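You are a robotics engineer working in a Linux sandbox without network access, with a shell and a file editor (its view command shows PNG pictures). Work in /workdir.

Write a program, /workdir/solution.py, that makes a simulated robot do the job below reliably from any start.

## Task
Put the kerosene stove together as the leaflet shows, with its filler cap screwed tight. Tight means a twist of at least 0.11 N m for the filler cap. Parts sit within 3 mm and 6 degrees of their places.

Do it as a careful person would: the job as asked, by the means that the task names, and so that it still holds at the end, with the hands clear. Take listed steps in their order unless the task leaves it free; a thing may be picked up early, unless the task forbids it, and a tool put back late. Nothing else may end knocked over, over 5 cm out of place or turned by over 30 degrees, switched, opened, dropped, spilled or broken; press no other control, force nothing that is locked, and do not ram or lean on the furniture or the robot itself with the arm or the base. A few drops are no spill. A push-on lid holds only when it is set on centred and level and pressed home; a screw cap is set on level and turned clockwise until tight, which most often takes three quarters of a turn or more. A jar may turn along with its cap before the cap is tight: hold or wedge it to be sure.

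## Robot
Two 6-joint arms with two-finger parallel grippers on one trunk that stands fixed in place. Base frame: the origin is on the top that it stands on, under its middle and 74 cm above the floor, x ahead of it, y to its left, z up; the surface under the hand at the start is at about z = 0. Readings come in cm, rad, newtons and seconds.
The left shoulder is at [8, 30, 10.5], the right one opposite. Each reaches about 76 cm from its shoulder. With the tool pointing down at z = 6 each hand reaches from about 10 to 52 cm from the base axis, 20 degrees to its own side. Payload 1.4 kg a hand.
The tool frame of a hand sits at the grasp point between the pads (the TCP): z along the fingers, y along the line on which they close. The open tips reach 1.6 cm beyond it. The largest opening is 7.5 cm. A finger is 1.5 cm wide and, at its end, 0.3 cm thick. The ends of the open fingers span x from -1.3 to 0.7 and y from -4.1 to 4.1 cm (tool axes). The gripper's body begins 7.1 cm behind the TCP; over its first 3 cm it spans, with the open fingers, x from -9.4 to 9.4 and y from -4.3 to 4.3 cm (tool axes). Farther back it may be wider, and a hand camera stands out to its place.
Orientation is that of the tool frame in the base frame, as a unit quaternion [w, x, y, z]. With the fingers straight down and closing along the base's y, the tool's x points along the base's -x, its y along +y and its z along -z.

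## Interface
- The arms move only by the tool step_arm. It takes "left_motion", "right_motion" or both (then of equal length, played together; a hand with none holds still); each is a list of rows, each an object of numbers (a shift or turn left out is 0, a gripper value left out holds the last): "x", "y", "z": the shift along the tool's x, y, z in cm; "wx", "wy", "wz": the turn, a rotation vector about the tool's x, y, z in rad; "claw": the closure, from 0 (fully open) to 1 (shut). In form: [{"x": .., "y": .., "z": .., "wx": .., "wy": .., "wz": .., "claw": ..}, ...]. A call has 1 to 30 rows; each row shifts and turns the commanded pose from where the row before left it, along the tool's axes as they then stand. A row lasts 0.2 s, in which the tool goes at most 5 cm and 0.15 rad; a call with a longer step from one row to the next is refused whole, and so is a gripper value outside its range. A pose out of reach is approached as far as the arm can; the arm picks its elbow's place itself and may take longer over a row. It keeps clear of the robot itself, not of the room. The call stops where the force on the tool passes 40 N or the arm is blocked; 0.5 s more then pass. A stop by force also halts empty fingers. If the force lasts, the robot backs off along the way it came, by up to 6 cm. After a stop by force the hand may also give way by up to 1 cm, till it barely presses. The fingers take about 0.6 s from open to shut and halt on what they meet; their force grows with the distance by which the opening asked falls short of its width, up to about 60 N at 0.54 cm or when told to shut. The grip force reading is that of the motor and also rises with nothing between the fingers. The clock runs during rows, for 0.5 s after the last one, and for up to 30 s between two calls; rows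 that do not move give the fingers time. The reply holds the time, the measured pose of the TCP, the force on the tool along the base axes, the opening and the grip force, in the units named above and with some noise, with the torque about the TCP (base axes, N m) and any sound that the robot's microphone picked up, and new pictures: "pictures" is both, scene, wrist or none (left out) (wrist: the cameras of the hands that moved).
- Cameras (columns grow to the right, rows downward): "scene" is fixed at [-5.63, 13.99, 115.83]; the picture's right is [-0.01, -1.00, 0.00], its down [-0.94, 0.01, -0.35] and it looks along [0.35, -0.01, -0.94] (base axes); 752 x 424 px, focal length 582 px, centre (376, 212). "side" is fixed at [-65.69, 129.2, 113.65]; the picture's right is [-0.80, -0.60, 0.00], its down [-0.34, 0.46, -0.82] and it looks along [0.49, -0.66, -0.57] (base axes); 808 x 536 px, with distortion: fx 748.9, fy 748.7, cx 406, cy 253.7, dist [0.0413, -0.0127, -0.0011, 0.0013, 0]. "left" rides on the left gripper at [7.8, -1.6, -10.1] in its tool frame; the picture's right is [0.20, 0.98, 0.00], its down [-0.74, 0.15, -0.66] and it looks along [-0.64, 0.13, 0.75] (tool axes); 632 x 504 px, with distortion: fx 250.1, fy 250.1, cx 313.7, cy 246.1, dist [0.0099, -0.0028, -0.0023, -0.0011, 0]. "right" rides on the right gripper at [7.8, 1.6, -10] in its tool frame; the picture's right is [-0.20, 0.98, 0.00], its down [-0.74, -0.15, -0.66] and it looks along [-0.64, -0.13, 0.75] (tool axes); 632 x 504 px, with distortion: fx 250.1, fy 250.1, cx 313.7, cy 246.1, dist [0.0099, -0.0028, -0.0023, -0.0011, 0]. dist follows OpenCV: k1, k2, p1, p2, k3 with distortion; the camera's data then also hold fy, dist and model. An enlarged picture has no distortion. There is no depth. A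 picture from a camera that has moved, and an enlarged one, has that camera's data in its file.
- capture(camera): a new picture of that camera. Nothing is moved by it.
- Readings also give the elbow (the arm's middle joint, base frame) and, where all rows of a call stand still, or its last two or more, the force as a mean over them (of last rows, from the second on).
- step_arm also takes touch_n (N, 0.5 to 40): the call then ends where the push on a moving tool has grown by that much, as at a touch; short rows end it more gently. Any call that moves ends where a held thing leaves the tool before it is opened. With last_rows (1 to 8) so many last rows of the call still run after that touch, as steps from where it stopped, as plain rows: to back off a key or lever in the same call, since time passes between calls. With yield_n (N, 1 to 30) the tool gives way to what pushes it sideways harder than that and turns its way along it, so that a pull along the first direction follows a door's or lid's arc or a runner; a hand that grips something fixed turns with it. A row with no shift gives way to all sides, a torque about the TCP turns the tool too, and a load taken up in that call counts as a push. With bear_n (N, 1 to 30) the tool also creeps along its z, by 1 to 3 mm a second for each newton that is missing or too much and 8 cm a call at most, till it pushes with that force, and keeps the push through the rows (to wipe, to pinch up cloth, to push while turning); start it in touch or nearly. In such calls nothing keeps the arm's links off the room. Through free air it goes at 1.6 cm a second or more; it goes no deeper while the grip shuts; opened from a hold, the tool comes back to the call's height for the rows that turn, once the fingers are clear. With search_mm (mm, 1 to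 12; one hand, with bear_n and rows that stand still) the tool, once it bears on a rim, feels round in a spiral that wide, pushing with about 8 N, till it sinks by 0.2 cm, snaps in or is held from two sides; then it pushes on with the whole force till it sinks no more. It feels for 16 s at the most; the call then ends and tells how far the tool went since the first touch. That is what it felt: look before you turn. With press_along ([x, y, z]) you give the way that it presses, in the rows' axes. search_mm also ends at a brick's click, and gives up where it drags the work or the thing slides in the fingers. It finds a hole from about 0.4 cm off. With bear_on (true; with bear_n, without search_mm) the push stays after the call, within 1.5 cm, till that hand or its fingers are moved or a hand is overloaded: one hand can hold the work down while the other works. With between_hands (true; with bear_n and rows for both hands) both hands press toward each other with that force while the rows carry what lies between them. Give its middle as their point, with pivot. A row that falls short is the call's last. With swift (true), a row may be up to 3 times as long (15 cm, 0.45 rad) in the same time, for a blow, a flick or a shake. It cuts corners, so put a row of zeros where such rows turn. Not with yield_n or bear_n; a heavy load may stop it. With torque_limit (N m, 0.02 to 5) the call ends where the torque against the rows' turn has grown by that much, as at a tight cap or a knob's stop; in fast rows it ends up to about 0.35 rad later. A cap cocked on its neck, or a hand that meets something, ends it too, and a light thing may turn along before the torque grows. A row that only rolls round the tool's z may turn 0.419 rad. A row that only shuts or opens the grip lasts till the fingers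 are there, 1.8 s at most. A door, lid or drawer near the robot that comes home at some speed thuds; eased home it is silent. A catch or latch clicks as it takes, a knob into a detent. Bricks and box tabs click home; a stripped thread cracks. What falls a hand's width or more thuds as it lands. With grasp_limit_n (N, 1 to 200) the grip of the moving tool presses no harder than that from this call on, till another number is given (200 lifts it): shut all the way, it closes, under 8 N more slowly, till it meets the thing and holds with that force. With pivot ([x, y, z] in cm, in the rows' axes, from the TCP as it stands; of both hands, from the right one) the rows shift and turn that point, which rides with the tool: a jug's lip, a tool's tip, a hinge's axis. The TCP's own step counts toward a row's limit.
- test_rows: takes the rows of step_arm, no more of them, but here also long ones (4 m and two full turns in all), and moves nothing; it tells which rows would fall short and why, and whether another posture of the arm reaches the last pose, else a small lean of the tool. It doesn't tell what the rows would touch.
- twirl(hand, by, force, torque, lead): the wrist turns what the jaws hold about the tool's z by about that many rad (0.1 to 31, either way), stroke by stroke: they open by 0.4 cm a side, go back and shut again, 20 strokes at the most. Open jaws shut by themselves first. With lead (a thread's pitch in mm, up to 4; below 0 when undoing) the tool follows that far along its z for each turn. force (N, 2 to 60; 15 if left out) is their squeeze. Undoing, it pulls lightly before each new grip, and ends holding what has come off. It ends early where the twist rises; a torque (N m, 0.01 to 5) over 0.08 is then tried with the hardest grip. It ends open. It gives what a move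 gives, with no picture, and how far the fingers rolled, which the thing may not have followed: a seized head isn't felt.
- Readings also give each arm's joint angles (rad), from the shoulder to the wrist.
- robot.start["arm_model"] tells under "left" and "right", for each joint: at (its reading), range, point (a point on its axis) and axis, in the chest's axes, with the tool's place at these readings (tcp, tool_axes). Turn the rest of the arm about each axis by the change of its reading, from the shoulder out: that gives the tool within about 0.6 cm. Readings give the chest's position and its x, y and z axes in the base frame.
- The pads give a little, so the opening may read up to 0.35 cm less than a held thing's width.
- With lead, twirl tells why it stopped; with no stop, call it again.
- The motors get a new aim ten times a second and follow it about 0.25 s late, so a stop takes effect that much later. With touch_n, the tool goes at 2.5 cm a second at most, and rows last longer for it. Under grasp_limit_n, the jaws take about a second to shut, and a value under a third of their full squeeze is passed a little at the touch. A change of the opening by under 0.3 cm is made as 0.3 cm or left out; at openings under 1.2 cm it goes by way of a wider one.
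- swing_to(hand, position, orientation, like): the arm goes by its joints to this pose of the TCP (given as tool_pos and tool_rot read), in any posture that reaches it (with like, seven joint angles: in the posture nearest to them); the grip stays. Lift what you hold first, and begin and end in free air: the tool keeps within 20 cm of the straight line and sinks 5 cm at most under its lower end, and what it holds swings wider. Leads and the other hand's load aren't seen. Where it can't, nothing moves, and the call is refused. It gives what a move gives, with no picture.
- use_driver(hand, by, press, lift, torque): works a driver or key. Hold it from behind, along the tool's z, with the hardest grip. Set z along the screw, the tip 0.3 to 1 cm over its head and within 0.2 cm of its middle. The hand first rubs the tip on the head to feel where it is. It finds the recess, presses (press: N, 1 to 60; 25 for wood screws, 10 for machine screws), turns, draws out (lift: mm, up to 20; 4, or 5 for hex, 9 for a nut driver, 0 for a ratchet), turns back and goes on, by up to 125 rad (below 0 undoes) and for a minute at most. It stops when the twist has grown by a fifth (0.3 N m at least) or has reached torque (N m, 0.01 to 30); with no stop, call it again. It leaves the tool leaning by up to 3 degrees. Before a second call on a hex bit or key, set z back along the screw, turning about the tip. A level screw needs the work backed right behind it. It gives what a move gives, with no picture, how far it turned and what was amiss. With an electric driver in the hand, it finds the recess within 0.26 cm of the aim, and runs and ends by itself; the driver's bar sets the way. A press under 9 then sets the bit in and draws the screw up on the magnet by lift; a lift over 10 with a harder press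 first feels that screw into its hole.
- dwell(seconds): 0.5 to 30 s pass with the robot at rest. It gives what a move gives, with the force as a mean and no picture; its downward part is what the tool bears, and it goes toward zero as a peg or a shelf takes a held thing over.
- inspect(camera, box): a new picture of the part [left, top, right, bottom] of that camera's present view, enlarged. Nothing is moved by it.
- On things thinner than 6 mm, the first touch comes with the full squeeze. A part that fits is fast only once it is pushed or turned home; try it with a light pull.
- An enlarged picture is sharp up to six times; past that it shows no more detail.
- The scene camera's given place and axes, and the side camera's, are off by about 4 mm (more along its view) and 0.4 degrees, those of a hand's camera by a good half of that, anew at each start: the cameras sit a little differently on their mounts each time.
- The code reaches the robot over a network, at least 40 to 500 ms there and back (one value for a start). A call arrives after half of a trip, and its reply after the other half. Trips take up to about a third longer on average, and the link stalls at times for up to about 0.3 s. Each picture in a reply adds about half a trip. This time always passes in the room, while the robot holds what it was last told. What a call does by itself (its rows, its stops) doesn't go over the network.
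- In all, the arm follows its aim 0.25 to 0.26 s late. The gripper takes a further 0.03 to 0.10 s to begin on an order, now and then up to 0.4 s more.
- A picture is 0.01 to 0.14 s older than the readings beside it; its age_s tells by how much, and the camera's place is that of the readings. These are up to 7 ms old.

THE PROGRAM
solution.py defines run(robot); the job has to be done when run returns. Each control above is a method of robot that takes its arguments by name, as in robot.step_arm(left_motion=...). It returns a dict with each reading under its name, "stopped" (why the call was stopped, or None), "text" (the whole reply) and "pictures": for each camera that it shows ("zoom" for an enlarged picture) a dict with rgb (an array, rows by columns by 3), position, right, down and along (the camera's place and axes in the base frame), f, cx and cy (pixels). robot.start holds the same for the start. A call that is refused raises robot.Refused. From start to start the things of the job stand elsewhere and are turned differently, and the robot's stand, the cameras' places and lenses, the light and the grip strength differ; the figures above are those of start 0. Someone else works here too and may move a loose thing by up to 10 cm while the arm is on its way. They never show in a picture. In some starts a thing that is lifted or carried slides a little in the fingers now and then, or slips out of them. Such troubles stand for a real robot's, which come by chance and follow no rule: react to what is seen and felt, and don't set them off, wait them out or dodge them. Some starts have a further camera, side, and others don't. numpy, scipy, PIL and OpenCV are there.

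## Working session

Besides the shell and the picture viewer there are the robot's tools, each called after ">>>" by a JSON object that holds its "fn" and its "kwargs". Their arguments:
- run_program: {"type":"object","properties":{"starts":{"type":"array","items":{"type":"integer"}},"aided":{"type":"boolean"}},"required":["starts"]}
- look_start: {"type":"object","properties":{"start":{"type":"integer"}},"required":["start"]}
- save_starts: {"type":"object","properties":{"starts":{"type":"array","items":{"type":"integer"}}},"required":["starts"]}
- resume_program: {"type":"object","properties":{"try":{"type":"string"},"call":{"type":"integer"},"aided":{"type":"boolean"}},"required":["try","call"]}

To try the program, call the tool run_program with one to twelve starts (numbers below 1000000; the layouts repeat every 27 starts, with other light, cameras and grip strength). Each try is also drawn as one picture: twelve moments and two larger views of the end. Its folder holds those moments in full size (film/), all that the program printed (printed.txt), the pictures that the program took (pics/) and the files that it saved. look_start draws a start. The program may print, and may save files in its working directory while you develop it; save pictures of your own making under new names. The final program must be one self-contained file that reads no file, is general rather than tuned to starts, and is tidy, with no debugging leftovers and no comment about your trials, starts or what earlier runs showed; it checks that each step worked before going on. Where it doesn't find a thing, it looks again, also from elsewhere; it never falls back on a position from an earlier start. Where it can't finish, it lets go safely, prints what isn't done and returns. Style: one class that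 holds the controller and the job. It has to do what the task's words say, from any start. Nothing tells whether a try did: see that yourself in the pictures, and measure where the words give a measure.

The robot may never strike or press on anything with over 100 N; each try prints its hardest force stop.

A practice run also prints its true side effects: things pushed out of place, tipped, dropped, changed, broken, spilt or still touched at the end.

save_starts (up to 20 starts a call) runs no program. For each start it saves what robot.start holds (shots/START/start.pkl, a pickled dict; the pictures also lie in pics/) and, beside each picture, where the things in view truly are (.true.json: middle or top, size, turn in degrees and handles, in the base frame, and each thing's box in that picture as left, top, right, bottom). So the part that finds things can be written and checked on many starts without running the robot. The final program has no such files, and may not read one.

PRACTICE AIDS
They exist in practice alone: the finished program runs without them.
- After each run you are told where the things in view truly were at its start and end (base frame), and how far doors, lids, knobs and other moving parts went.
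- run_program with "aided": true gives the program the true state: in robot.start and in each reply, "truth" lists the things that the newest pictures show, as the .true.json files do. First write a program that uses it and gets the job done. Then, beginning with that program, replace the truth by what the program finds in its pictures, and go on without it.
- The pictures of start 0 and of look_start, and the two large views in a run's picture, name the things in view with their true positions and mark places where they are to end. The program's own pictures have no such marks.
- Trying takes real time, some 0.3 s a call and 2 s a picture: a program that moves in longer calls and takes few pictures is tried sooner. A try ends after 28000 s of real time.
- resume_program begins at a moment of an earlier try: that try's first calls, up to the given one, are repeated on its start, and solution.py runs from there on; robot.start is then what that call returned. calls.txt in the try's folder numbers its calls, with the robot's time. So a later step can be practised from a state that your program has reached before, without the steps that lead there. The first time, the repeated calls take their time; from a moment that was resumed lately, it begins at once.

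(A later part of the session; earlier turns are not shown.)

```bash
cd /workdir/w; head -c 29000 src/b_est.py
```

```text
# How each kind is sought: the levels of its outline, the angle over which that repeats, the room it needs.
SOUGHT = {"tank": ((6.07, 8.7), 0, 10), "plate": ((2.1, 0.5), 0, 8), "drum": ((7.8,), 0, 6.5),
          "wide sleeve": ((9.8,), 0, 4.5), "narrow sleeve": ((11.4,), 0, 2.2), "spreader": ((1.3,), 0, 2.5),
          "wick rack": ((2.4, 7.04), np.pi, 3), "leg rack": ((3.4, 14.27), np.pi, 2), "cap": ((1.46,), 0, 1),
          "support": ((3.45,), np.pi, 0.8)}
# How the things that can fall over come to lie, with their middle over the origin.
LYING = {kind: shift(z=height) @ turn(0, np.pi / 2) @ shift(z=-SHAPES[kind].height / 2)
         for kind, height in {"wick tube": 0.6, "leg": 0.7, "narrow sleeve": 2.82, "support": 0.56}.items()}
# The height and radius of the flat tops on which a fallen thing may stay.
FLOORS = {"tank": [(TANK_TOP, 12), (BURNER_TOP, 8)], "plate": [(0.5, 12)], "wick rack": [(2.4, 7)], "leg rack": [(3.4, 5)]}
FALLEN = np.array([0.03, 0.03, 0.06, 0.4, 0.4, 0.1])
ON_TABLE = (0.002, 0.002, 0.03, 0.4, 0.4, 0.02)
# Growing doubts about a thing that was jogged, one that sits askew and one that slid in the fingers.
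JOGGED = np.array([[0] * 6, [0.005, 0.005, 0.03, 0.25, 0.25, 0.05], [0.01, 0.01, 0.1, 0.8, 0.8, 0.1]])
ASKEW = np.array([[0] * 6, [0.04, 0.04, 0.04, 0.15, 0.15, 0.2], [0.12, 0.12, 0.12, 0.4, 0.4, 0.6]])
SLID = np.array([[0] * 6, [0.01, 0.06, 0.01, 0.25, 0.03, 0.25], [0.03, 0.2, 0.03, 0.7, 0.05, 0.7]])
MODEL_NOISE = np.diag([0.002] * 3 + [0.015] * 3) ** 2
TILTS, STEEP = (-0.15, 0.05, 0.2, 0.35, 0.5, 0.65, 0.85), (-1.5, -1.25, -1.0, -0.8, 1.05, 1.2, 1.35, 1.55)
# Usual value and doubt of the joints' offsets, scale errors, play and sag.
ARM_ERRORS = np.array([(0, 0.015)] * 3 + [(0, 0.045)] * 3
                      + [(scale, 0.006) for scale in (-0.002, 0.005, -0.004, -0.001, -0.007, 0)]
                      + [(0.0022, 0.001)] + [(0.001, 0.001)] * 5 + [(0.003, 0.005), (0.01, 0.007), (0.004, 0.01)])
MID_POSTURE = np.array([0, 0.4, 1.5, 1.0, 0, 0])
ARM_DRIFT = np.array([0.0015, 0.0015, 0.0015, 0.0025, 0.0025, 0.003])


def make_grips(kind, tips, width, opening, offsets=(0.0,), yaws=range(0, 360, 15), tilts=TILTS, cost=0.0, askew=0.0, short=0.0):
    """Ways to take a standing thing: the fingertips' height, the width held and the opening before.

    The fingers close on a line at an offset from the thing's axis.  Each grip can be had at several yaws.
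    A small thing may be taken askew by some angle, as the fingers turn it while they close.
    Steeply tilted grips that stop short of the axis also reach a thing that lies on the table.
    """
    wall, yaws, balls, grips = width < 1, np.radians(yaws), hand_balls(opening), []
    for offset, tilt in product(offsets, tilts):
        pad = shift(-short * np.sign(tilt), offset, tips + 0.9 * np.cos(tilt) + 0.7 * abs(np.sin(tilt)))
        pose = pad @ turn(1, np.pi - tilt) @ shift(0.5 * wall, 0, -0.7)
        angles = np.array(list(product((0, -askew, askew) if askew else (0,), repeat=2)))
        skews = inverse(pose) @ turn(2, angles[:, 0]) @ pose @ shift(z=0.7) @ turn(0, angles[:, 1]) @ shift(z=-0.7)
        gaps = np.array([[(distance_to(SHAPES[kind], apply(turn(2, yaw) @ pose @ skew, balls[:, :3])) - balls[:, 3]).min()
                          for yaw in yaws] for skew in skews])
        if gaps.max() > 0.1:
            costs = np.where(gaps > 0.1, cost + min(abs(tilt - 0.2), 0.7) + 7 * abs(angles).sum(1)[:, None], np.inf)
            grips.append(Record(pose=pose, yaws=yaws, skews=skews, costs=costs, tilt=tilt, wall=wall, width=width,
                                opening=opening, release=min(1.1 * width + 0.9, FULL_OPENING)))
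    return grips


GRIPS = {
    "cap": make_grips("cap", 0.3, 3.1, 5.0, tilts=(0, 0.15, 0.3, 0.45, 0.6)),
    "wick tube": make_grips("wick tube", 3.9, 1.2, 2.6),
    "drum": make_grips("drum", 5.8, 0.3, 2.4, (7.66, -7.66)),
    "wide sleeve": make_grips("wide sleeve", 8.0, 0.3, 2.2, (5.78, -5.78)),
    "narrow sleeve": make_grips("narrow sleeve", 9.4, 5.64, 7.4)
    + make_grips("narrow sleeve", 9.9, 0.3, 2.0, (2.67, -2.67), cost=2),
    "spreader": make_grips("spreader", 1.6, 1.58, 3.4),
    "leg": make_grips("leg", 10.6, 1.4, 3.0) + make_grips("leg", 7.5, 1.4, 3.0)
    + make_grips("leg", 11.8, 1.4, 3.0, tilts=(0.42, 0.58, 0.75, 1.0), cost=1),
    "plate": make_grips("plate", 0.12, 5.95, 7.5, (9.52,), (60, 180, 300))
    + make_grips("plate", 0.12, 5.95, 7.5, (-9.52,), (0, 120, 240))
    + make_grips("plate", 0.65, 0.3, 2.4, (12.35, -12.35), cost=4),
    "support": make_grips("support", 1.5, 1.12, 3.2, yaws=(0, 180), askew=0.25)
    + make_grips("support", 2.3, 1.12, 2.6, yaws=(0, 180), tilts=(-0.5, -0.35) + TILTS, cost=1.5, askew=0.28)
    + make_grips("support", 2.0, 4.3, 6.2, yaws=(90, 270), tilts=(-0.5, -0.35) + TILTS, cost=1.5, askew=0.28),
}
LYING_GRIPS = {
    "wick tube": make_grips("wick tube", 3.7, 1.2, 2.8, tilts=STEEP, short=0.55),
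    "narrow sleeve": make_grips("narrow sleeve", 8.0, 5.64, 7.4, tilts=STEEP),
    "leg": make_grips("leg", 7.5, 1.4, 3.0, tilts=STEEP, short=0.45),
    "support": make_grips("support", 1.6, 4.3, 6.2, yaws=(90, 270), tilts=STEEP, short=0.55),
}
# The turns after which a thing that is not round fits its place again.
SYMMETRY = {"plate": 2 * np.pi / 3, "support": np.pi}


class Trouble(Exception):
    """A step that did not work."""


class Stopped(Trouble):
    """A move that the robot ended early."""


class Missing(Trouble):
    """A thing that does not show where it is expected."""

    def __init__(self, thing):
        super().__init__(f"the {thing.kind} is not where it was")
        self.thing = thing


class StoveBuilder:
    """Finds the parts, plans the grips and carries out the leaflet's steps."""

    def __init__(self, robot):
        self.robot = robot
        self.reply = robot.start
        self.state, self.spread = np.zeros(0), np.zeros((0, 0))
        self.things = []
        self.table = None
        self.random = np.random.default_rng(0)
        self.scene = self.new_thing("camera", None, camera_pose(robot.start["pictures"]["scene"]),
                                    (0.007, 0.007, 0.007, 0.4, 0.4, 0.9))
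        self.trunk = self.new_thing("trunk", None, np.eye(4), np.zeros(6))
        self.arms = [self.new_arm(side) for side in SHOULDER]
        self.leaflet, self.tank, self.plate, self.drum, self.wide, self.narrow, self.spreader, self.cap = (
            self.new_thing(kind) for kind in
            ("leaflet", "tank", "plate", "drum", "wide sleeve", "narrow sleeve", "spreader", "cap"))
        self.wick_rack, self.leg_rack = self.new_thing("wick rack"), self.new_thing("leg rack")
        self.wicks = [self.new_thing("wick tube", self.wick_rack, shift(*at, RACK_FLOOR), (0.02, 0.02, 0, 0.04, 0.04, 0.02))
                      for at in WICK_RACK_HOLES]
        self.legs = [self.new_thing("leg", self.leg_rack, shift(*at, RACK_FLOOR), (0.015, 0.015, 0, 0.04, 0.04, 0.02))
                     for at in LEG_RACK_HOLES]
        self.supports = [self.new_thing("support") for _ in SLOTS]
        self.wall = self.new_thing("wall", self.leaflet, np.eye(4))
        self.loose = [thing for thing in self.things if thing.kind in SOUGHT or thing.kind in LYING]
        self.steps = self.leaflet_steps()

    # ------------------------------------------------------------ what is where

    def new_block(self, doubts):
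        """Adds unknowns with these standard deviations to the filter."""
        block_ = slice(len(self.state), len(self.state) + len(doubts))
        self.state = np.pad(self.state, (0, len(doubts)))
        self.spread = np.pad(self.spread, (0, len(doubts)))
        self.spread[block_, block_] = np.diag(np.square(doubts))
        return block_

    def new_thing(self, kind, parent=None, base=None, doubts=np.zeros(6)):
        thing = Record(kind=kind, shape=SHAPES.get(kind), parent=parent, base=base, block=self.new_block(doubts),
                       arm=None, seat=None, last=np.zeros(3), failures=0)
        self.things.append(thing)
        return thing

    def new_arm(self, side):
        """An arm's unknowns: its joints' errors, the place of its foot and that of its camera."""
        joints = read_joints(self.reply, side)
        arm = Record(side=side, stand=shift(*SHOULDER[side]), joints=joints, way=joints[None], play=np.zeros(6),
                     command=joints, in_step=False, bias=np.zeros(6), droop=np.zeros(6), friction=np.ones(6),
                     opening=self.reply[side + "_grip_width"], held=None, grip=None, shunned=[],
                     errors=self.new_block(ARM_ERRORS[:, 1]), drift=self.new_block(ARM_DRIFT))
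        self.state[arm.errors] = ARM_ERRORS[:, 0]
        arm.foot = self.new_thing("foot", None, arm.stand, (0.006, 0.008, 0.001, 2, 2, 2))
        arm.hand = self.new_thing("hand", arm.foot, np.eye(4))
        arm.hand.arm = arm
        arm.body = self.new_thing("arm", None, np.eye(4))
        arm.body.shape = arm_shape(arm.stand, joints)
        mount = inverse(read_tool(self.reply, side)) @ camera_pose(self.reply["pictures"][side])
        arm.camera = self.new_thing("camera", arm.hand, mount, (0.003, 0.003, 0.003, 0.15, 0.15, 0.3))
        self.measure(arm.hand, tool_pose(arm.stand, joints), (1, 1, 1, 0.25, 0.25, 0.25))
        return arm

    def other(self, arm):
        return self.arms[arm is self.arms[0]]

    def measure(self, thing, pose, doubts):
        """Takes in that a thing is at a pose, within doubts in the thing's axes."""
        now, slopes = self.frame(thing)
        slopes = adjoint(inverse(now)) @ slopes
        gain = np.linalg.solve(slopes @ self.spread @ slopes.T + np.diag(np.square(doubts)), slopes @ self.spread).T
        self.state += gain @ to_step(inverse(now) @ pose)
        self.spread -= gain @ slopes @ self.spread

    def put(self, thing, parent, base, doubts=np.zeros(6)):
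        """Starts a thing's estimate anew, at a pose in the axes of its parent."""
        thing.parent, thing.base = parent, base
        self.state[thing.block] = self.spread[thing.block] = self.spread[:, thing.block] = 0
        self.spread[thing.block, thing.block] = self.doubt(thing, doubts)

    def doubt(self, thing, doubts):
        """Covariance of a thing's pose from doubts in its parent's axes; a held thing turns about the grasp point."""
        carry = inverse(thing.base)
        if thing.parent is None or not thing.parent.arm:
            carry[:3, 3] = 0
        return adjoint(carry) @ np.diag(np.square(doubts)) @ adjoint(carry).T

    def loosen(self, thing, doubts):
        self.spread[thing.block, thing.block] += self.doubt(thing, doubts)

    def joint_errors(self, arm, joints, play):
        """Matrix that gives, from the filter's state, what the true joints differ from their readings."""
        errors = np.zeros((6, len(self.state)))
        errors[:, arm.drift] = np.eye(6)
        errors[:, arm.errors] = np.c_[np.eye(6), np.diag(joints - MID_POSTURE), np.diag(play),
                                      np.eye(6)[:, 1:4] * gravity_load(joints)]
        return errors

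    def true_joints(self, arm):
        return arm.joints + self.joint_errors(arm, arm.joints, arm.play) @ self.state

    def frame(self, thing):
        """A thing's pose, and the small step in base axes that each unknown gives it."""
        if thing is None:
            return np.eye(4), np.zeros((6, len(self.state)))
        pose, slopes = self.frame(thing.parent)
        if thing.arm:
            arm, joints = thing.arm, self.true_joints(thing.arm)
            return tool_pose(pose, joints), slopes + joint_screws(pose, joints) @ self.joint_errors(arm, arm.joints, arm.play)
        pose = pose @ thing.base @ to_pose(self.state[thing.block])
        slopes[:, thing.block] += adjoint(pose)
        return pose, slopes

    def pose(self, thing, within=None):
        """A thing's pose in base axes or in those of another thing."""
        if within is not None:
            return inverse(self.pose(within)) @ self.pose(thing)
        if thing is None:
            return np.eye(4)
        if thing.arm:
            return tool_pose(self.pose(thing.parent), self.true_joints(thing.arm))
        return self.pose(thing.parent) @ thing.base @ to_pose(self.state[thing.block])

    def known(self, thing):
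        return thing is None or (thing.base is not None and self.known(thing.parent))

    def solid_things(self):
        return [thing for thing in self.things if thing.shape and self.known(thing)]

    def family(self, thing):
        """The thing and all that stands in it."""
        return [thing] + [member for child in self.things if child.parent is thing for member in self.family(child)]

    def root(self, thing):
        """The thing that carries this one and itself stands on the table or is held."""
        return self.root(thing.parent) if thing.parent in self.loose else thing

    def lose(self, thing):
        """Forgets a thing's pose, but not the place near which it was."""
        if self.known(thing):
            thing.last = self.pose(thing)[:3, 3]
        thing.parent = thing.base = thing.seat = None

    def relative(self, view, thing):
        """A thing's pose in a view's camera axes, and how the unknowns move it in its own axes."""
        (camera, camera_slopes), (pose, slopes) = self.frame(view.camera), self.frame(thing)
        return inverse(camera) @ pose, adjoint(inverse(pose)) @ (slopes - camera_slopes)

    def hidden(self, view, points, ignored=None):
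        """Which of these points in base axes the known things hide in a view."""
        eye, shown = self.pose(view.camera)[:3, 3], np.ones(len(points), bool)
        for thing in self.solid_things():
            if shown.any() and thing is not ignored and not (thing.kind == "arm" and view.camera is not self.scene):
                local = inverse(self.pose(thing))
                shown[shown] = ~hidden_by(thing.shape, apply(local, points[shown]), apply(local, eye))
        return ~shown

    def edges_in_view(self, view, thing, whole=False):
        """Edge points of a thing or of its whole family that nothing hides, in the thing's axes.

        Also gives their share of the points that the thing does not hide itself.
        """
        camera, own = self.pose(view.camera), inverse(self.pose(thing))
        eye, points, tangents = camera[:3, 3], [], []
        for member in self.family(thing) if whole else [thing]:
            pose = self.pose(member)
            on_edge, along = outline(member.shape, apply(inverse(pose), eye))
            points.append(apply(pose, on_edge))
            tangents.append(along @ pose[:3, :3].T)
        points, tangents = np.vstack(points), np.vstack(tangents)
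        ahead = apply(inverse(camera), points)
        facing = ~hidden_by(thing.shape, apply(own, points), apply(own, eye))
        keep = facing & in_picture(view, project(view, ahead)) & (ahead[:, 2] > 2)
        keep[keep] = ~self.hidden(view, points[keep], thing)
        return apply(own, points[keep]), tangents[keep] @ own[:3, :3].T, keep.sum() / max(facing.sum(), 1)

    def match(self, view, thing, whole=False, extra=np.zeros(6)):
        """Fits a thing to a view without changing the estimate; extra is further doubt about its pose.

        A lying thing is kept close to its estimate, as highlights and shadows run along its edges.
        """
        points, tangents, shown = self.edges_in_view(view, thing, whole)
        if len(points) < 12:
            return Record(share=0.0, surprise=0.0, shown=0.0)
        pose, slopes = self.relative(view, thing)
        spread = self.doubt(thing, FALLEN / 5) if self.is_lying(thing) else slopes @ self.spread @ slopes.T
        fit = match_outline(view, pose, spread + MODEL_NOISE + self.doubt(thing, extra), points, tangents)
        fit.pose, fit.extra, fit.shown = pose @ to_pose(fit.step), extra, shown
        return fit

    def accept(self, view, thing, fit):
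        """Takes a fit into the filter."""
        self.loosen(thing, fit.extra)
        before = self.state.copy()
        for _ in range(3):
            pose, slopes = self.relative(view, thing)
            spread = slopes @ self.spread @ slopes.T + MODEL_NOISE
            step = to_step(inverse(pose) @ fit.pose) + slopes @ (self.state - before)
            self.state = before + self.spread @ slopes.T @ np.linalg.solve(spread, step)
        gain = self.spread @ slopes.T
        self.spread = self.spread - gain @ np.linalg.solve(np.eye(6) + fit.information @ spread, fit.information) @ gain.T
        self.spread = (self.spread + self.spread.T) / 2

    def see(self, view, thing, least=0.4, shown=0.0, whole=False, extras=JOGGED[:1]):
        """Whether the thing shows where it is expected, within one of the extra doubts; if so, the estimate is improved."""
        best = Record(merit=-1.0)
        for rank, extra in enumerate(extras):
            fit = self.match(view, thing, whole, extra)
            fit.merit = fit.share - 0.14 * rank - 0.006 * max(fit.surprise - 20, 0) if fit.shown > shown else 0.0
            fit.rank = rank
            best = max(best, fit, key=lambda one: one.merit)
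            if best.merit > 0.66:
                break
        if best.shown > shown: self.note("  see", thing.kind, best.merit > least, f"share {best.share:.2f} shown {best.shown:.2f} sur {best.surprise:.0f} rank {best.rank}", best.step * 10)
        if best.merit > least:
            self.accept(view, thing, best)
        return best.merit > least

    def note(self, *words):
        print(f"[{self.robot.n if hasattr(type(self.robot), '_put') else ''}]", *[np.round(w, 2) if isinstance(w, (np.ndarray, float)) else w for w in words], flush=True)

    def hand_view(self, arm, point=None, zoom=1.0):
        """A picture from a hand's camera, which may be enlarged around a point in base axes."""
        if zoom < 1.2:
            picture = self.robot.capture(camera=arm.side)["pictures"][arm.side]
        else:
            whole = make_view(self.robot.start["pictures"][arm.side], arm.camera)
            size = np.array(whole.rgb.shape[1::-1])
            middle, part = project(whole, apply(inverse(self.pose(arm.camera)), point)), size / min(zoom, 6)
            low = np.clip(middle - part / 2, 0, size - part).astype(int)
            box = [*low.tolist(), *(low + part).astype(int).tolist()]
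            picture = self.robot.inspect(camera=arm.side, box=box)["pictures"]["zoom"]
        view = make_view(picture, arm.camera)
        view.blocked = np.logical_or(*(finger_mask(view, self.pose(one.hand, arm.camera), one.opening) for one in self.arms))
        return view

    def see_fingers(self, view, arm):
        """The fingers' outline tells how the camera sits on the hand."""
        shape = finger_shape(arm.opening)
        pose, slopes = self.relative(view, arm.hand)
        fit = match_outline(view, pose, slopes @ self.spread @ slopes.T + MODEL_NOISE, shape.points, shape.tangents)
        self.note("fingers", fit.share, fit.surprise, fit.step * 10)
        if fit.share > 0.6:
            fit.pose, fit.extra, fit.information = pose @ to_pose(fit.step), np.zeros(6), 0.2 * fit.information
            self.accept(view, arm.hand, fit)

    def unsure(self, view, thing):
        """How far off a thing may be, as seen from a camera."""
        slopes = self.relative(view, thing)[1][3:]
        return np.sqrt(np.trace(slopes @ self.spread @ slopes.T))

    def near(self, view, reach):
        """The things that stand on the table within reach of a camera, the largest first."""
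        eye = self.pose(view.camera)[:3, 3]
        return sorted((thing for thing in self.loose if thing.parent is None and self.known(thing) and not self.is_lying(thing)
                       and length(self.pose(thing)[:3, 3] - eye) < reach + thing.shape.radius), key=lambda one: -one.shape.radius)

    def see_around(self, view, unsure=0.15):
        """Improves the estimates of the things on the table near the camera that are not known well; gives those seen."""
        return [thing for thing in self.near(view, 42) if self.unsure(view, thing) > unsure
                and self.see(view, thing, 0.55, shown=0.2 if thing is self.tank else 0.5, whole=True)]

    def has_gone(self, view, thing):
        """Whether a view that should show a thing well does not show it."""
        fit = self.match(view, thing, True, JOGGED[1])
        self.note("  check", thing.kind, fit.share, fit.shown, fit.surprise)
        return fit.shown > 0.3 and fit.share < 0.3

    # ------------------------------------------------------------ finding things

    def scene_view(self):
        """The scene camera's picture, pieced together from enlarged parts."""
        picture = self.robot.capture(camera="scene")["pictures"]["scene"]
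        height, width = picture["rgb"].shape[:2]
        view = make_view(picture, self.scene)
        view.rgb, view.dist = np.zeros((3 * height, 3 * width, 3), np.uint8), None
        view.focal, view.centre = 3 * view.focal, 3 * view.centre + 1
        for column, row in product(range(3), repeat=2):
            left, top = int(column * 0.33 * width), int(row * 0.33 * height)
            box = [left, top, left + int(0.34 * width), top + int(0.34 * height)]
            tile = make_view(self.robot.inspect(camera="scene", box=box)["pictures"]["zoom"], self.scene)
            scale = view.focal / tile.focal
            cv2.warpAffine(tile.rgb, np.c_[np.diag(scale), view.centre - scale * tile.centre], view.rgb.shape[1::-1],
                           view.rgb, cv2.INTER_LINEAR, cv2.BORDER_TRANSPARENT)
        return view

    def learn_table(self, view):
        """Notes the colour and extent of the table, and where the leaflet stands."""
        rgb = edge_map(view, self.pose(view.camera), 0)[1].astype(np.float32) + 4
        middle = rgb[np.ix_(abs(MAP_Y) < 40, abs(MAP_X - 30) < 25)].reshape(-1, 3)
        tint = np.log(cv2.blur(rgb, (3, 3)) / np.median(middle[middle[:, 0] > middle[:, 1]], 0))
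        wooden = (tint.max(-1) - tint.min(-1) < 0.28) & (tint.mean(-1) > -1)
        wooden = cv2.morphologyEx(wooden.astype(np.uint8), cv2.MORPH_OPEN, np.ones((7, 7), np.uint8))
        _, labels, sizes, _ = cv2.connectedComponentsWithStats(wooden)
        largest = np.argwhere(labels == 1 + sizes[1:, cv2.CC_STAT_AREA].argmax())[:, ::-1]
        self.table = np.zeros_like(wooden)
        cv2.fillConvexPoly(self.table, cv2.boxPoints(cv2.minAreaRect(largest.astype(np.int32))).astype(np.int32), 1)
        self.find_leaflet(view, np.clip(tint[..., 2], 0, 0.7) * (tint[..., 0] > -0.25) * self.table)

    def find_leaflet(self, view, paper):
        """The leaflet's foot is a straight border between paper and wood, with wood at both ends."""
        coarse = cv2.resize(paper, None, fx=0.5, fy=0.5, interpolation=cv2.INTER_AREA)
        found = []
        for yaw in np.radians(np.arange(-90, 90, 3)):
            kernel = np.zeros((113, 113), np.float32)
            for weight, x0, x1, y0, y1 in ((3, 0.3, 2.5, -20.7, 20.7), (-2, -2.5, -0.3, -20.7, 20.7),
                                           (-1, 0, 2, 21.5, 25), (-1, 0, 2, -25, -21.5)):
                spots = apply(turn(2, yaw), [(x0, y0, 0), (x1, y0, 0), (x1, y1, 0), (x0, y1, 0)])[:, :2] / MAP_STEP / 2 + 56
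                strip = cv2.fillConvexPoly(np.zeros_like(kernel), np.round(spots * 8).astype(np.int32), 1, shift=3)
                kernel += weight * strip / strip.sum()
            merit = cv2.filter2D(coarse, -1, kernel, borderType=cv2.BORDER_CONSTANT)
            row, column = np.unravel_index(merit.argmax(), merit.shape)
            found.append((merit.max(), planar(MAP_X[2 * column], MAP_Y[2 * row], yaw)))
        poses = [pose for _, pose in sorted(found, key=lambda one: -one[0])[:8]]
        self.choose(view, self.leaflet, [(None, pose, (0, 0, 0.02, 0.5, 0.8, 0), 0) for pose in poses], 0)

    def free_room(self, ignored=()):
        """Map of the distance from each place well within the table to the nearest known thing."""
        free = np.ones_like(self.table)
        for other in self.solid_things():
            if other not in ignored and other.kind != "arm" and other.parent is None:
                for piece in other.shape.pieces:
                    paint(free, apply(self.pose(other), piece), 0)
        within = cv2.distanceTransform(self.table, cv2.DIST_L2, 3) * MAP_STEP > 4
        return cv2.distanceTransform(free, cv2.DIST_L2, 3) * MAP_STEP * within

    def family_edges(self, thing):
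        """Edge points and their directions of a thing and all that stands in it, in its axes, and the large parts' heights."""
        self.put(thing, None, np.eye(4))
        members = [(member.shape, self.pose(member)) for member in self.family(thing)]
        thing.base = None
        return (np.vstack([apply(pose, shape.points) for shape, pose in members]),
                np.vstack([shape.tangents @ pose[:3, :3].T for shape, pose in members]),
                [pose[2, 3] + shape.height for shape, pose in members[1:] if shape.radius > 5])

    def standing(self, view, thing):
        """Likely poses of a thing that stands on the table."""
        levels, period, room = SOUGHT[thing.kind]
        points, tangents, tops = self.family_edges(thing)
        layers = []
        for level in [*levels, *tops]:
            chosen = np.flatnonzero((abs(points[:, 2] - level) < 0.06) & (abs(tangents[:, 2]) < 0.1))
            chosen = chosen[::len(chosen) // 80 + 1]
            if len(chosen):
                field, rgb = edge_map(view, self.pose(view.camera), level)
                layers.append((field, points[chosen], tangents[chosen]))
        merit, yaws = turning_merit(lambda yaw: sum(level_merit(*layer, yaw) for layer in layers) / len(layers),
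                                    np.arange(0, period or 0.001, 0.45 / thing.shape.radius))
        if thing.kind == "support":
            red = cv2.blur(rgb[..., 0].astype(np.float32), (3, 3)) + 1
            merit *= 1 - red / cv2.morphologyEx(red, cv2.MORPH_CLOSE, np.ones((17, 17), np.uint8))
        poses = [pose for pose, _ in peaks(merit * (self.free_room() > room), yaws, 12)]
        if thing in (self.tank, self.plate):
            return [best_turn(view, self.pose(view.camera), pose, points, tangents) for pose in poses[:3]]
        return poses

    def lying(self, view, thing):
        """Likely poses, with their merits, of a thing that lies on the table or on the flat top of another one."""
        rest, camera = LYING[thing.kind], self.pose(view.camera)
        eye, pieces = camera[:3, 3], [apply(rest, piece) for piece in thing.shape.pieces]
        floors = [(0.0, self.free_room() > 0)]
        floors += [(self.pose(other)[2, 3] + height, length(MAP_PLACES - self.pose(other)[:2, 3]) < radius)
                   for other in self.solid_things() for height, radius in FLOORS.get(other.kind, ())]
        found = []
        for height, within in floors:
            rgb, seen = map(to_map, from_above(view, camera, height + rest[2, 3]))
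            bare = within & (seen > 0)
            below = eye[:2] + (MAP_PLACES[bare] - eye[:2]) * (eye[2] - height - 0.1) / (eye[2] - height - rest[2, 3])
            bare[bare] = ~self.hidden(view, np.insert(below, 2, height + 0.1, 1))
            if bare.sum() > 100:
                foreign = foreign_hue(rgb, bare)
                merit, yaws = turning_merit(lambda yaw: patch_merit(foreign, pieces, yaw),
                                            np.linspace(0, 2 * np.pi, 8 * int(thing.shape.height + 3), endpoint=False))
                found += [(shift(z=height) @ pose @ rest, value) for pose, value in peaks(merit, yaws, 4) if value > 0.35]
        return found

    def choose(self, view, thing, places, least):
        """Takes the place (parent, pose, doubts, merit by hue) at which a thing fits the view best, if well enough."""
        best = Record(merit=-1.0)
        for *place, by_hue in places:
            self.put(thing, *place)
            fit = self.match(view, thing, whole=True)
            by_edges = fit.share * min(1, 2.5 * fit.shown)
            fit.place, fit.merit = place, 0.1 + 0.55 * by_hue + 0.3 * by_edges if by_hue else by_edges
            if thing.last.any() and fit.merit > 0.45: self.note("   cand", (self.pose(thing) @ shift(z=thing.shape.height / 2))[:3, 3], self.pose(thing)[:3, 2], float(by_hue), by_edges, float(fit.merit))
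            best = max(best, fit, key=lambda one: one.merit)
            if place[2] is ON_TABLE and (best.merit > 0.75 or (best.merit > 0.6 and best.merit > 2 * fit.merit)):
                break
        self.note("  choose", thing.kind, best.merit)
        if best.merit <= least:
            thing.parent = thing.base = None
            return False
        self.put(thing, *best.place)
        self.accept(view, thing, best)
        return True

    def find(self, view, thing):
        """Seeks a thing in a view: in a seat that it was over, in its rack, fallen over
```

```bash
cd /workdir/w; tail -c +29001 src/b_est.py
```

```text
 or standing on the table.

        Only a hand's camera can tell a slim thing in a hole from the empty hole.
        """
        seats = [seat for seat in self.free_seats(thing) if thing is not self.cap
                 and length((self.pose(seat.parent) @ seat.pose)[:2, 3] - thing.last[:2]) < 2]
        places = [(seat.parent, seat.pose, ASKEW[1], 0) for seat in seats + self.free_holes(thing)
                  if view.camera is not self.scene or thing.shape.radius > 2.5]
        if thing.kind in LYING and thing.last.any():
            places += [(None, pose @ flip, FALLEN, merit * weight) for pose, merit in self.lying(view, thing)
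                       for flip, weight in self.either_way(view, thing, pose)]
        if thing.kind in SOUGHT:
            places += [(None, pose, ON_TABLE, 0) for pose in self.standing(view, thing)]
        found = self.choose(view, thing, places, 0.33 if thing.shape.radius > 5 else 0.5)
        thing.seat = next((seat for seat in seats if thing.base is seat.pose and self.sits(thing, seat.pose)), None)
        return found

    def either_way(self, view, thing, pose):
        """A lying thing as it is and end for end, and how likely each is: a wick is paler than its brass tube."""
        height = thing.shape.height
        weights = 1.0, 0.85 if thing.kind == "leg" else 1.0
        if thing.kind == "wick tube":
            ends = project(view, apply(inverse(self.pose(view.camera)) @ pose, [(0, 0, 0.5), (0, 0, height - 0.5)]))
            red, _, blue = pick_pixels(cv2.blur(view.rgb, (3, 3)), ends[None])[0].T + 6.0
            weights = np.where(blue / red < np.mean(blue / red), 1.0, 0.7)
        return zip((np.eye(4), shift(z=height) @ turn(1, np.pi)), weights)

    def is_lying(self, thing):
        return thing.kind in LYING and thing.parent is None and self.pose(thing)[2, 2] < 0.5

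    def sits(self, thing, place):
        """Whether a thing is upright and at a place given in its parent's axes."""
        astray = to_step(inverse(place) @ self.pose(thing, thing.parent))
        return length(astray[:2]) < 0.09 and length(astray[3:]) < 0.4

    def free_seats(self, thing):
        """The empty seats of the leaflet's step that a thing belongs to."""
        return [seat for parts, seats in self.steps for seat in seats
                if thing in parts and self.known(seat.parent) and all(part.seat is not seat for part in parts)]

    def free_holes(self, thing):
        """The empty holes of the rack that a thing belongs in."""
        racks = (self.wicks, self.wick_rack, WICK_RACK_HOLES), (self.legs, self.leg_rack, LEG_RACK_HOLES)
        return [Record(parent=rack, pose=shift(*hole, RACK_FLOOR), depth=rack.shape.height - RACK_FLOOR)
                for parts, rack, holes in racks for hole in holes if thing in parts and self.known(rack)
                and all(length(self.pose(part, rack)[:2, 3] - hole) > 1 for part in self.family(rack)[1:])]
```

```bash
cd /workdir/w; sed -n 346,452p src/a_base.py
```

```text
                           solids=[(0, 0, 0, 3.58, 1.0, 1.3), (0, 0, 0, 0.79, 0, 2.9), (0, 0, 0, 2.3, 0, 1.0)]),
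    "cap": make_shape(rings=[(0, 0, 1.52, 1.46), (0, 0, 1.57, 0)], rods=[(0, 0, 1.57, 0, 1.3)],
                      solids=[(0, 0, 0, 1.57, 0, 1.4)], spacing=0.2),
    "wick tube": make_shape(rings=[(0, 0, 0.55, 0.07), (0, 0, 0.59, 5.33), (0, 0, 0.43, 6.22)],
                            rods=[(0, 0, 0.6, 0.15, 5.3), (0, 0, 0.5, 5.4, 6.05)],
                            solids=[(0, 0, 0, 0.6, 0.15, 5.33), (0, 0, 0, 0.5, 0, 6.2)], spacing=0.15),
    "leg": make_shape(rings=[(0, 0, 0.66, 0.1), (0, 0, 0.7, 13.45), (0, 0, 0.4, 13.45)],
                      rods=[(0, 0, 0.7, 0.15, 13.45), (0, 0, 0.4, 13.45, 14.3)],
                      solids=[(0, 0, 0, 0.7, 0.15, 13.45), (0, 0, 0, 0.38, 0, 14.7)], spacing=0.2),
    "support": make_shape(lines=block_lines(2.15, 0.56, 0.15, 3.45) + frame_lines(1.97, 0.36, 3.75),
                          boxes=[block(2.15, 0.56, 0.15, 3.45), block(1.97, 0.36, 0, 3.75)], spacing=0.2),
    "wick rack": rack_shape(7.4, 4.0, 2.4),
    "leg rack": rack_shape(6.2, 2.7, 3.4),
    "leaflet": make_shape(lines=frame_lines(14.8, 20.7, 0, LEAFLET_BOARD),
                          boxes=[block(14.8, 20.7, -0.4, 0, LEAFLET_BOARD)], spacing=0.8),
    "wall": make_shape(boxes=[block(5, 150, 0, 150, shift(23))]),
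    "trunk": make_shape(
        solids=[(0, 0, 0, 5.2, 0, 4.5), (0, 0, 0, 4.0, 4, 11.5), (-16, 0, 0, 2, 53, 70)]
        + [(x, y, 0, 4.2, 0, 14) for x, y, _ in SHOULDER.values()],
        boxes=[block(1.7, 1.7, 0, 47, shift(z=10) @ turn(1, -0.35)), block(5, 7, 60, 72, shift(-11))]
        + [block(3.8, 10.2, 0, 0.8, shift(x, y)) for x, y, _ in SHOULDER.values()]),
}
# The room around the robot's body that its own guard does not let the arms enter.
GUARDED = make_shape(
    solids=[(0, 0, 0, 5.3, -9, 5), (0, 0, 0, 3.3, 0, 9.4)] + [(x, y, 0, 3.6, 0, 15.6) for x, y, _ in SHOULDER.values()],
    boxes=[block(1.5, 1.3, 0, 50, shift(z=10) @ turn(1, -0.35))]
    + [block(3.5, 10.9, -9, 5.8, shift(x, y)) for x, y, _ in SHOULDER.values()])
WEIGHTS = {"plate": 2.8, "drum": 1.8, "wide sleeve": 1.3, "narrow sleeve": 0.7, "spreader": 0.6, "leg": 0.5,
           "support": 1.1, "wick tube": 0.15, "cap": 0.3}


def arm_shape(stand, joints):
    """An arm as it hides things and as the other arm has to avoid it."""
    _, upper, fore, pitch, _, _, tool = links(stand, joints)
    return make_shape(boxes=[block(4, 4, -3, UPPER_ARM + 3, upper), block(5, 3.5, -3, FOREARM + 3, fore),
                             block(7, 4, -3, WRIST + 3, pitch @ shift(-3)), block(9.8, 4.5, -17, 1.6, tool)])


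def outline(shape, eye):
    """Points and directions of a shape's edges for an eye given in the shape's axes."""
    points, tangents = [shape.points], [shape.tangents]
    for x, y, radius, z0, z1 in shape.rods:
        toward = eye[:2] - (x, y)
        for side in (-1, 1) if length(toward) > radius else ():
            dx, dy = polar(radius, np.arctan2(toward[1], toward[0]) + side * np.arccos(radius / length(toward)))
            on_line, along = sample_line((x + dx, y + dy, z0), (x + dx, y + dy, z1), 2 * shape.spacing)
            points.append(on_line)
            tangents.append(along)
    return np.vstack(points), np.vstack(tangents)


def hidden_by(shape, points, eye, skin=0.03):
    """Which points the shape's matter hides from the eye (all in the shape's axes)."""
    rays = eye - points
    hidden = np.zeros(len(points), bool)
    if len(shape.solids):
        x, y, inner, outer, z0, z1 = shape.solids.T
        rise = np.where(abs(rays[:, 2:]) < 1e-6, 1e-6, rays[:, 2:])
        ends = (z0 + skin - points[:, 2:]) / rise, (z1 - skin - points[:, 2:]) / rise
        near, far = np.maximum(np.minimum(*ends), 0), np.minimum(np.maximum(*ends), 1)
        dx, dy = points[:, :1] - x, points[:, 1:2] - y
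        a = rays[:, :1] ** 2 + rays[:, 1:2] ** 2 + 1e-9
        b = dx * rays[:, :1] + dy * rays[:, 1:2]
        least, first, last = (a * u * u + 2 * b * u + dx * dx + dy * dy for u in (np.clip(-b / a, near, far), near, far))
        hidden |= ((near < far) & (least < (outer - skin) ** 2) & (np.maximum(first, last) > (inner + skin) ** 2)).any(1)
    for pose, half in shape.boxes:
        start, ray = apply(inverse(pose), points), rays @ pose[:3, :3]
        ray = np.where(abs(ray) < 1e-6, 1e-6, ray)
        ends = (skin - half - start) / ray, (half - skin - start) / ray
        hidden |= np.maximum(np.minimum(*ends).max(1), 0) < np.minimum(np.maximum(*ends).min(1), 1)
    return hidden


def distance_to(shape, points):
    """Signed distance from points in the shape's axes to its matter."""
    def outside(beyond):
        return length(np.maximum(beyond, 0)) + np.minimum(beyond.max(-1), 0)

    least = np.full(len(points), np.inf)
    for x, y, inner, outer, z0, z1 in shape.solids:
        radius = np.hypot(points[:, 0] - x, points[:, 1] - y)
        across = np.maximum(radius - outer, inner - radius) if inner else radius - outer
        least = np.minimum(least, outside(np.c_[across, np.maximum(z0 - points[:, 2], points[:, 2] - z1)]))
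    for pose, half in shape.boxes:
        least = np.minimum(least, outside(abs(apply(inverse(pose), points)) - half))
    return least


def hand_balls(opening):
    """Balls (x, y, z, r) in tool axes that cover the gripper."""
    balls = [(x, y, -7.9, 2.2) for x in (-7.8, -4.4, -1.0) for y in (-2.7, 0, 2.7)]
    balls += [(-4.4, 0, z, 3.1) for z in (-11.5, -15, -18.5)] + [(x, 0, -12, 1.4) for x in (0, 2, 4, 6)]
    balls += [(8.5, y, -10.9, 2.0) for y in (-1.7, 1.7)]
    for z, back, thick in FINGER_SECTIONS:
        r = thick / 2
        for x in np.linspace(back + r, 0.8 - r, int((0.8 - back - thick) / max(0.45, 1.4 * r)) + 2):
            balls += [(x, side * (opening / 2 + r), z, r) for side in (-1, 1)]
    return np.array(balls)


def shape_balls(shape, spacing=1.5):
    """Balls that cover the walls of a shape."""
    def levels(low, high):
        return np.linspace(low, high, int((high - low) / spacing) + 2)

    points = [apply(pose, list(product(*(levels(-h, h) for h in half)))) for pose, half in shape.boxes]
    for x, y, inner, outer, z0, z1 in shape.solids:
```

```bash
cd /workdir/w; cat src/d_plan.py
```

```text
    # ------------------------------------------------------------ planning

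    def clearance(self, balls, ignored=()):
        """For each row of balls, how far it keeps from the table and from the things on it; 3 at most."""
        flat = balls.reshape(-1, 4)
        gaps = np.minimum(flat[:, 2] - flat[:, 3] + 0.2, 3)
        for thing in self.solid_things():
            if thing not in ignored:
                pose = self.pose(thing)
                hull = apply(pose, thing.shape.hull)
                near = np.flatnonzero(flat[:, 2] - flat[:, 3] < hull[:, 2].max() + 3)
                for axis in (0, 1):
                    beyond = abs(flat[near, axis] - (hull[:, axis].max() + hull[:, axis].min()) / 2) - flat[near, 3]
                    near = near[beyond < np.ptp(hull[:, axis]) / 2 + 3]
                if len(near):
                    distance = distance_to(thing.shape, apply(inverse(pose), flat[near, :3]))
                    gaps[near] = np.minimum(gaps[near], distance - flat[near, 3])
        return gaps.reshape(balls.shape[:-1]).min(-1)

    def gaps(self, arm, postures, in_hand, ignored):
        """For each true posture, how far an arm and what is in its hand keep from everything."""
        return np.minimum(self.clearance(arm_balls(self.pose(arm.foot), postures, in_hand), ignored),
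                          body_gap(arm.stand, postures - self.offsets(arm), in_hand) - 0.85)

    def free_height(self, thing, pose):
        """How far a thing has to be lifted from a pose to be clear of all around it and free to go sideways."""
        ignored, balls = self.family(thing) + [arm.body for arm in self.arms], shape_balls(thing.shape, 2.0)
        aside = np.array([shift(z=-0.35)] + [shift(*polar(far, k * np.pi / 2)) for far in (1.7, 3.4) for k in range(4)])
        for height in np.arange(1.5, 16, 1.0):
            gaps = self.clearance(moved_balls(aside @ shift(z=height) @ pose, balls), ignored)
            if min(gaps[0], gaps[1:].reshape(2, 4).min(0).max()) > 0.9:
                break
        return height

    def strain(self, arm, tools, heights, opening, ignored=()):
        """How awkward each tool pose is, also when raised by these heights; infinite where it cannot be had."""
        joints = np.array([self.posture(arm, shift(z=height) @ tools) for height in heights])
        room = joint_room(joints - self.offsets(arm)).min(0)
        fit = np.flatnonzero(room > 0.025)
        costs = np.full(len(tools), np.inf)
        if len(fit):
            joints = joints[:, fit]
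            reach = wrist_reach(joints).min(0)
            gap = self.gaps(arm, joints, hand_balls(opening), [*ignored] + [other.body for other in self.arms]).min(0)
            cost = (0.04 / room[fit] + 0.6 * joints[0, :, 4] ** 2 + 0.3 / (joints[0, :, 2] - 0.3)
                    + 4 / np.maximum(reach - 4, 1) + 0.02 * reach + 2.5 * np.exp(-np.maximum(gap, 0) / 0.3)
                    + 8 * ((room[fit] < 0.06) | (gap < 0.08) | (reach < 7)))
            cost += sum(3 * np.exp(-length(joints[0] - shunned) ** 2 / 0.3) for shunned in arm.shunned)
            costs[fit] = np.where((gap > -0.15) & (reach > 6), cost, np.inf)
        return costs

    def blindness(self, arm, tools, point, ignored):
        """For each tool pose, whether a point is hidden from the hand's camera or beyond its picture."""
        cameras = tools @ self.pose(arm.camera, arm.hand)
        eyes, ahead = cameras[:, :3, 3], apply(inverse(cameras), point[None])[:, 0]
        hidden = ahead[:, 1] < -0.9 * ahead[:, 2]
        for thing in self.solid_things():
            if thing not in ignored and thing.kind != "arm" and length(self.pose(thing)[:2, 3] - point[:2]) < 25:
                local = inverse(self.pose(thing))
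                hidden |= hidden_by(thing.shape, apply(local, np.tile(point, (len(tools), 1))), apply(local, eyes))
        return hidden

    def viewpoint(self, arm, point, steep, eyes=(), ignored=()):
        """A posture from which a free hand's camera sees a point well, so steeply, and otherwise than from these places."""
        stand, other = self.pose(arm.foot), self.other(arm)
        pan = np.arctan2(*(point - stand[:3, 3])[1::-1])
        postures = self.random.uniform((pan - 1.2, -1.2, 0.7, -0.6, -1.2, -1.8), (pan + 1.2, 1.0, 2.6, 1.4, 1.2, 1.8), (40000, 6))
        cameras = tool_pose(stand, postures) @ self.pose(arm.camera, arm.hand)
        x, y, z = apply(inverse(cameras), point[None])[:, 0].T
        fit = (abs(x) < 0.7 * z) & (abs(y + 0.55 * z) < 0.2 * z) & (wrist_reach(postures) > 9) & (joint_room(postures) > 0.15)
        postures, rays = postures[fit], cameras[fit, :3, 3] - point
        far = length(rays)
        rays /= far[:, None]
        costs = 0.06 * abs(far - 25) + 6 * (rays[:, 2] - steep) ** 2 + 0.3 * length(postures - self.true_joints(arm))
        costs += sum(4 * np.exp(6 * (rays @ (eye - point) / length(eye - point) - 1)) for eye in eyes)
        balls = arm_balls(self.pose(other.foot), self.true_joints(other), hand_balls(other.opening)) - (*point, 0)
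        along = np.clip(rays @ balls[:, :3].T, 0, far[:, None])[..., None] * rays[:, None]
        costs += 6 * ((length(along - balls[:, :3]) - balls[:, 3]).min(1) < 0.6)
        costs += 6 * self.blindness(arm, tool_pose(stand, postures), point, ignored)
        for batch in np.array_split(costs.argsort(), len(costs) // 200 + 1):
            clear = batch[self.gaps(arm, postures[batch], hand_balls(arm.opening), [arm.body]) > 2.2] if len(batch) else ()
            if len(clear):
                return postures[clear[0]]
        raise Trouble(f"the {arm.side} hand finds no place to look from")

    def taking(self, arm, thing, pose, grips):
        """For each grip, the cost of taking a thing from a pose, by the grip's skews and yaws."""
        lift = self.free_height(thing, pose)
        costs = []
        for grip in grips:
            tools = (pose @ turn(2, grip.yaws) @ grip.pose @ grip.skews[:, None]).reshape(-1, 4, 4)
            heights = 0, lift / 2, max(lift, self.rise(thing, grip))
            costs.append(self.strain(arm, tools, heights, grip.opening, [thing]).reshape(grip.costs.shape) + grip.costs)
        return costs

    def setting(self, arm, thing, seat, grips):
        """For each grip, the cost of setting a thing into a seat at each of the grip's yaws."""
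        pose = self.pose(seat.parent) @ seat.pose
        lift = self.free_height(thing, pose)
        mouth = apply(pose, (0, 0, seat.depth + 0.3))
        costs = []
        for grip in grips:
            tools = pose @ turn(2, grip.yaws) @ grip.pose
            cost = self.strain(arm, tools, (0, lift / 2, max(lift, self.rise(thing, grip))), grip.release, [thing])
            if thing.shape.radius < 2.5 and np.isfinite(cost).any():
                cost += 2 * self.blindness(arm, shift(z=seat.depth) @ tools, mouth, [thing])
            if thing is self.cap and seat.parent:
                stroke = np.cumprod([np.roll(cost, k) < 8 for k in range(1, 9)], 0).sum(0)
                cost += np.where(stroke > 1, 8 / np.maximum(stroke, 1) + 2 * grip.tilt, np.inf)
            costs.append(cost)
        return costs

    def rise(self, thing, grip):
        """How far the hand has to be raised from a grip for the fingers to be well above the thing."""
        return thing.shape.height - grip.pose[2, 3] + 3.5

    def starts(self, things, pose=None):
        """The ways to get hold of one of the things, where it is or at the given pose."""
        for arm in self.arms:
            if arm.held and pose is None:
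                yaws = np.arange(0, 6.28, SYMMETRY.get(arm.held.kind, np.radians(15)))
                grip = Record(**{**vars(arm.grip), "pose": self.pose(arm.hand, arm.held), "yaws": yaws})
                return [Record(arm=arm, thing=arm.held, grips=[grip], costs=[np.where(yaws > 0, np.inf, 0)[None]])]
        starts = []
        for arm, thing in product(self.arms, things):
            at = self.pose(thing) if pose is None else pose
            grips = LYING_GRIPS[thing.kind] if thing.kind in LYING and at[2, 2] < 0.5 else GRIPS[thing.kind]
            starts.append(Record(arm=arm, thing=thing, grips=grips, costs=self.taking(arm, thing, at, grips)))
        return [start for start in starts if min(costs.min() for costs in start.costs) < np.inf]

    def pairing(self, start, seat, known):
        """The easiest way from a start to a seat; the costs of setting are kept in known."""
        arm, thing, best = start.arm, start.thing, Record(cost=np.inf)
        if (arm, seat, start.grips[0]) not in known:
            known[arm, seat, start.grips[0]] = self.setting(arm, thing, seat, start.grips)
        for grip, picks, places in zip(start.grips, start.costs, known[arm, seat, start.grips[0]]):
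            turns = grip.yaws - grip.yaws[:, None]
            costs = picks[..., None] + places + 0.7 * self.is_parked(arm)
            if thing.kind in SYMMETRY:
                costs[:, np.cos(2 * np.pi * turns / SYMMETRY[thing.kind]) < 0.999] = np.inf
            skew, i, j = np.unravel_index(costs.argmin(), costs.shape)
            if costs.min() < best.cost:
                best = Record(cost=costs.min(), arm=arm, thing=thing, seat=seat, grip=grip, skew=grip.skews[skew],
                              hold=turn(2, grip.yaws[i]) @ grip.pose, target=seat.pose @ turn(2, turns[i, j]))
        return best

    def easiest(self, starts, seats, known):
        return min([Record(cost=np.inf)] + [self.pairing(start, seat, known) for start, seat in product(starts, seats)],
                   key=lambda job: job.cost)

    def spots(self, things):
        """Seats where one of the things can be put down for a new grip, the most promising first: the rack, then the free table."""
        thing = things[0]
        yield from self.free_holes(thing)
        room = self.free_room(things if len(things) == 1 else ())[::10, ::10] - thing.shape.radius - 0.5 * thing.shape.height * thing.last.any()
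        places = MAP_PLACES[::10, ::10][room > 2]
        reaches = np.array([abs(length(places - arm.stand[:2, 3]) - 30) for arm in self.arms])
        awkward = 0.5 * reaches.max(0) + 0.5 * reaches.min(0) - np.minimum(room[room > 2], 7)
        for _ in range(min(len(places), 30)):
            place = places[awkward.argmin()]
            awkward += 8 * np.exp(-length(places - place) ** 2 / 40)
            for yaw in np.arange(0, SYMMETRY.get(thing.kind, 0.1) - 0.01, np.pi / 3):
                yield Record(parent=None, pose=planar(*place, yaw), depth=0.0)
            for yaw in np.arange(8) * np.pi / 4 if thing.kind in LYING and thing.last.any() else ():
                yield Record(parent=None, pose=planar(*place, yaw) @ LYING[thing.kind], depth=0.0)

    def plan(self, things, seats):
        """The next job that brings one of the things to one of the seats, or else to a spot on the way there.

        Things and seats are paired so that all goes easily, and the seats at the far side are filled first.
        """
        def rank(job):
            foot, middle = job.arm.stand[:2, 3], self.pose(job.seat.parent)
            depth = length((middle @ job.seat.pose)[:2, 3] - foot) - length(middle[:2, 3] - foot)
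            return job.cost - 0.15 * depth + 0.06 * length(self.pose(job.thing)[:2, 3] - foot)

        held = [arm.held for arm in self.arms if arm.held]
        things = held or things
        starts, known = self.starts(things), {}
        jobs = [[self.easiest([start for start in starts if start.thing is thing], [seat], known) for seat in seats]
                for thing in things]
        pairs = zip(*linear_sum_assignment([[min(job.cost, 20) for job in row] for row in jobs]))
        direct = [jobs[i][j] for i, j in pairs if jobs[i][j].cost < np.inf]
        best = min(direct, key=rank) if direct and not (held and held[0].failures > 1) else Record(cost=np.inf)
        if best.cost < 10:
            return best
        for count, spot in enumerate(self.spots(things)):
            job = self.easiest(starts, [spot], known)
            if job.cost < best.cost:
                onward = self.easiest(self.starts([job.thing], self.pose(spot.parent) @ spot.pose), seats, known).cost
                wobbly = spot.pose[2, 2] > 0.5 and job.thing.kind not in SOUGHT
                job.cost += min(onward, 40 if held else np.inf) + (2 if spot.parent else 16 if wobbly else 4)
                best = min(best, job, key=lambda one: one.cost)
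            if count > 8 and best.cost < 20 + count / 4:
                break
        if best.cost < np.inf:
            return best
        raise Trouble(f"no way to take the {things[0].kind} to its place")

    def is_parked(self, arm):
        return abs(arm.joints - PARKED[arm.side]).max() < 0.1

    def route(self, arm, goal, opening):
        """Postures, as true joint angles, by which the arm gets to a goal posture without touching anything."""
        if np.isnan(goal).any():
            raise Trouble(f"a place is out of the {arm.side} arm's reach")
        stand, ends = self.pose(arm.foot), np.array([self.true_joints(arm), goal])
        in_hand, ignored, random = hand_balls(opening), [arm.body], np.random.default_rng(len(arm.shunned))
        if arm.held:
            in_hand = np.vstack([in_hand, moved_balls(self.pose(arm.held, arm.hand), shape_balls(arm.held.shape))])
            ignored.append(arm.held)
        end_gaps = self.gaps(arm, ends, in_hand, ignored)

        def is_clear(postures, margin):
            away = length(tool_pose(stand, postures)[:, None, :3, 3] - tool_pose(stand, ends)[:, :3, 3])
            needed = np.minimum((end_gaps - 0.3 + margin * away / 18).min(1), margin)
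            return (self.gaps(arm, postures, in_hand, ignored) > needed) & (wrist_reach(postures) > 5)

        def escape(posture):
            """Short steps up and out of a tight place."""
            for stride in np.geomspace(0.035, 0.15, 12):
                tried = np.clip(posture + random.normal(0, stride, (40, 6)), JOINT_LOW + 0.1, JOINT_HIGH - 0.1)
                merit = (np.minimum(self.gaps(arm, tried, in_hand, ignored), 2) + 0.3 * tool_pose(stand, tried)[:, 2, 3]
                         + 0.5 * np.minimum(wrist_reach(tried), 9))
                posture = tried[merit.argmax()]
                yield posture

        usual = [raised(stand, end, height) for end in ends for height in (2, 4, 7, 11, 15, 20, 26)]
        usual += [np.r_[end[0], TUCKED[1:4], other[4:]] for end in ends for other in ends]
        between = ends[0] + random.random((60, 1)) * (ends[1] - ends[0]) + random.normal(0, 0.3, (60, 6))
        more = np.clip(between - (0, 0.3, 0.2, 0, 0, 0), JOINT_LOW + 0.12, JOINT_HIGH - 0.12)
        for margin in (1.8, 1.8, 1.3, 0.9):
            way = shortest_way(np.vstack([ends, usual, more]), lambda postures: is_clear(postures, margin))
            if way is not None:
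                return way
            more = [*escape(ends[0]), *escape(ends[1])]
        raise Trouble(f"no free way for the {arm.side} arm")
```

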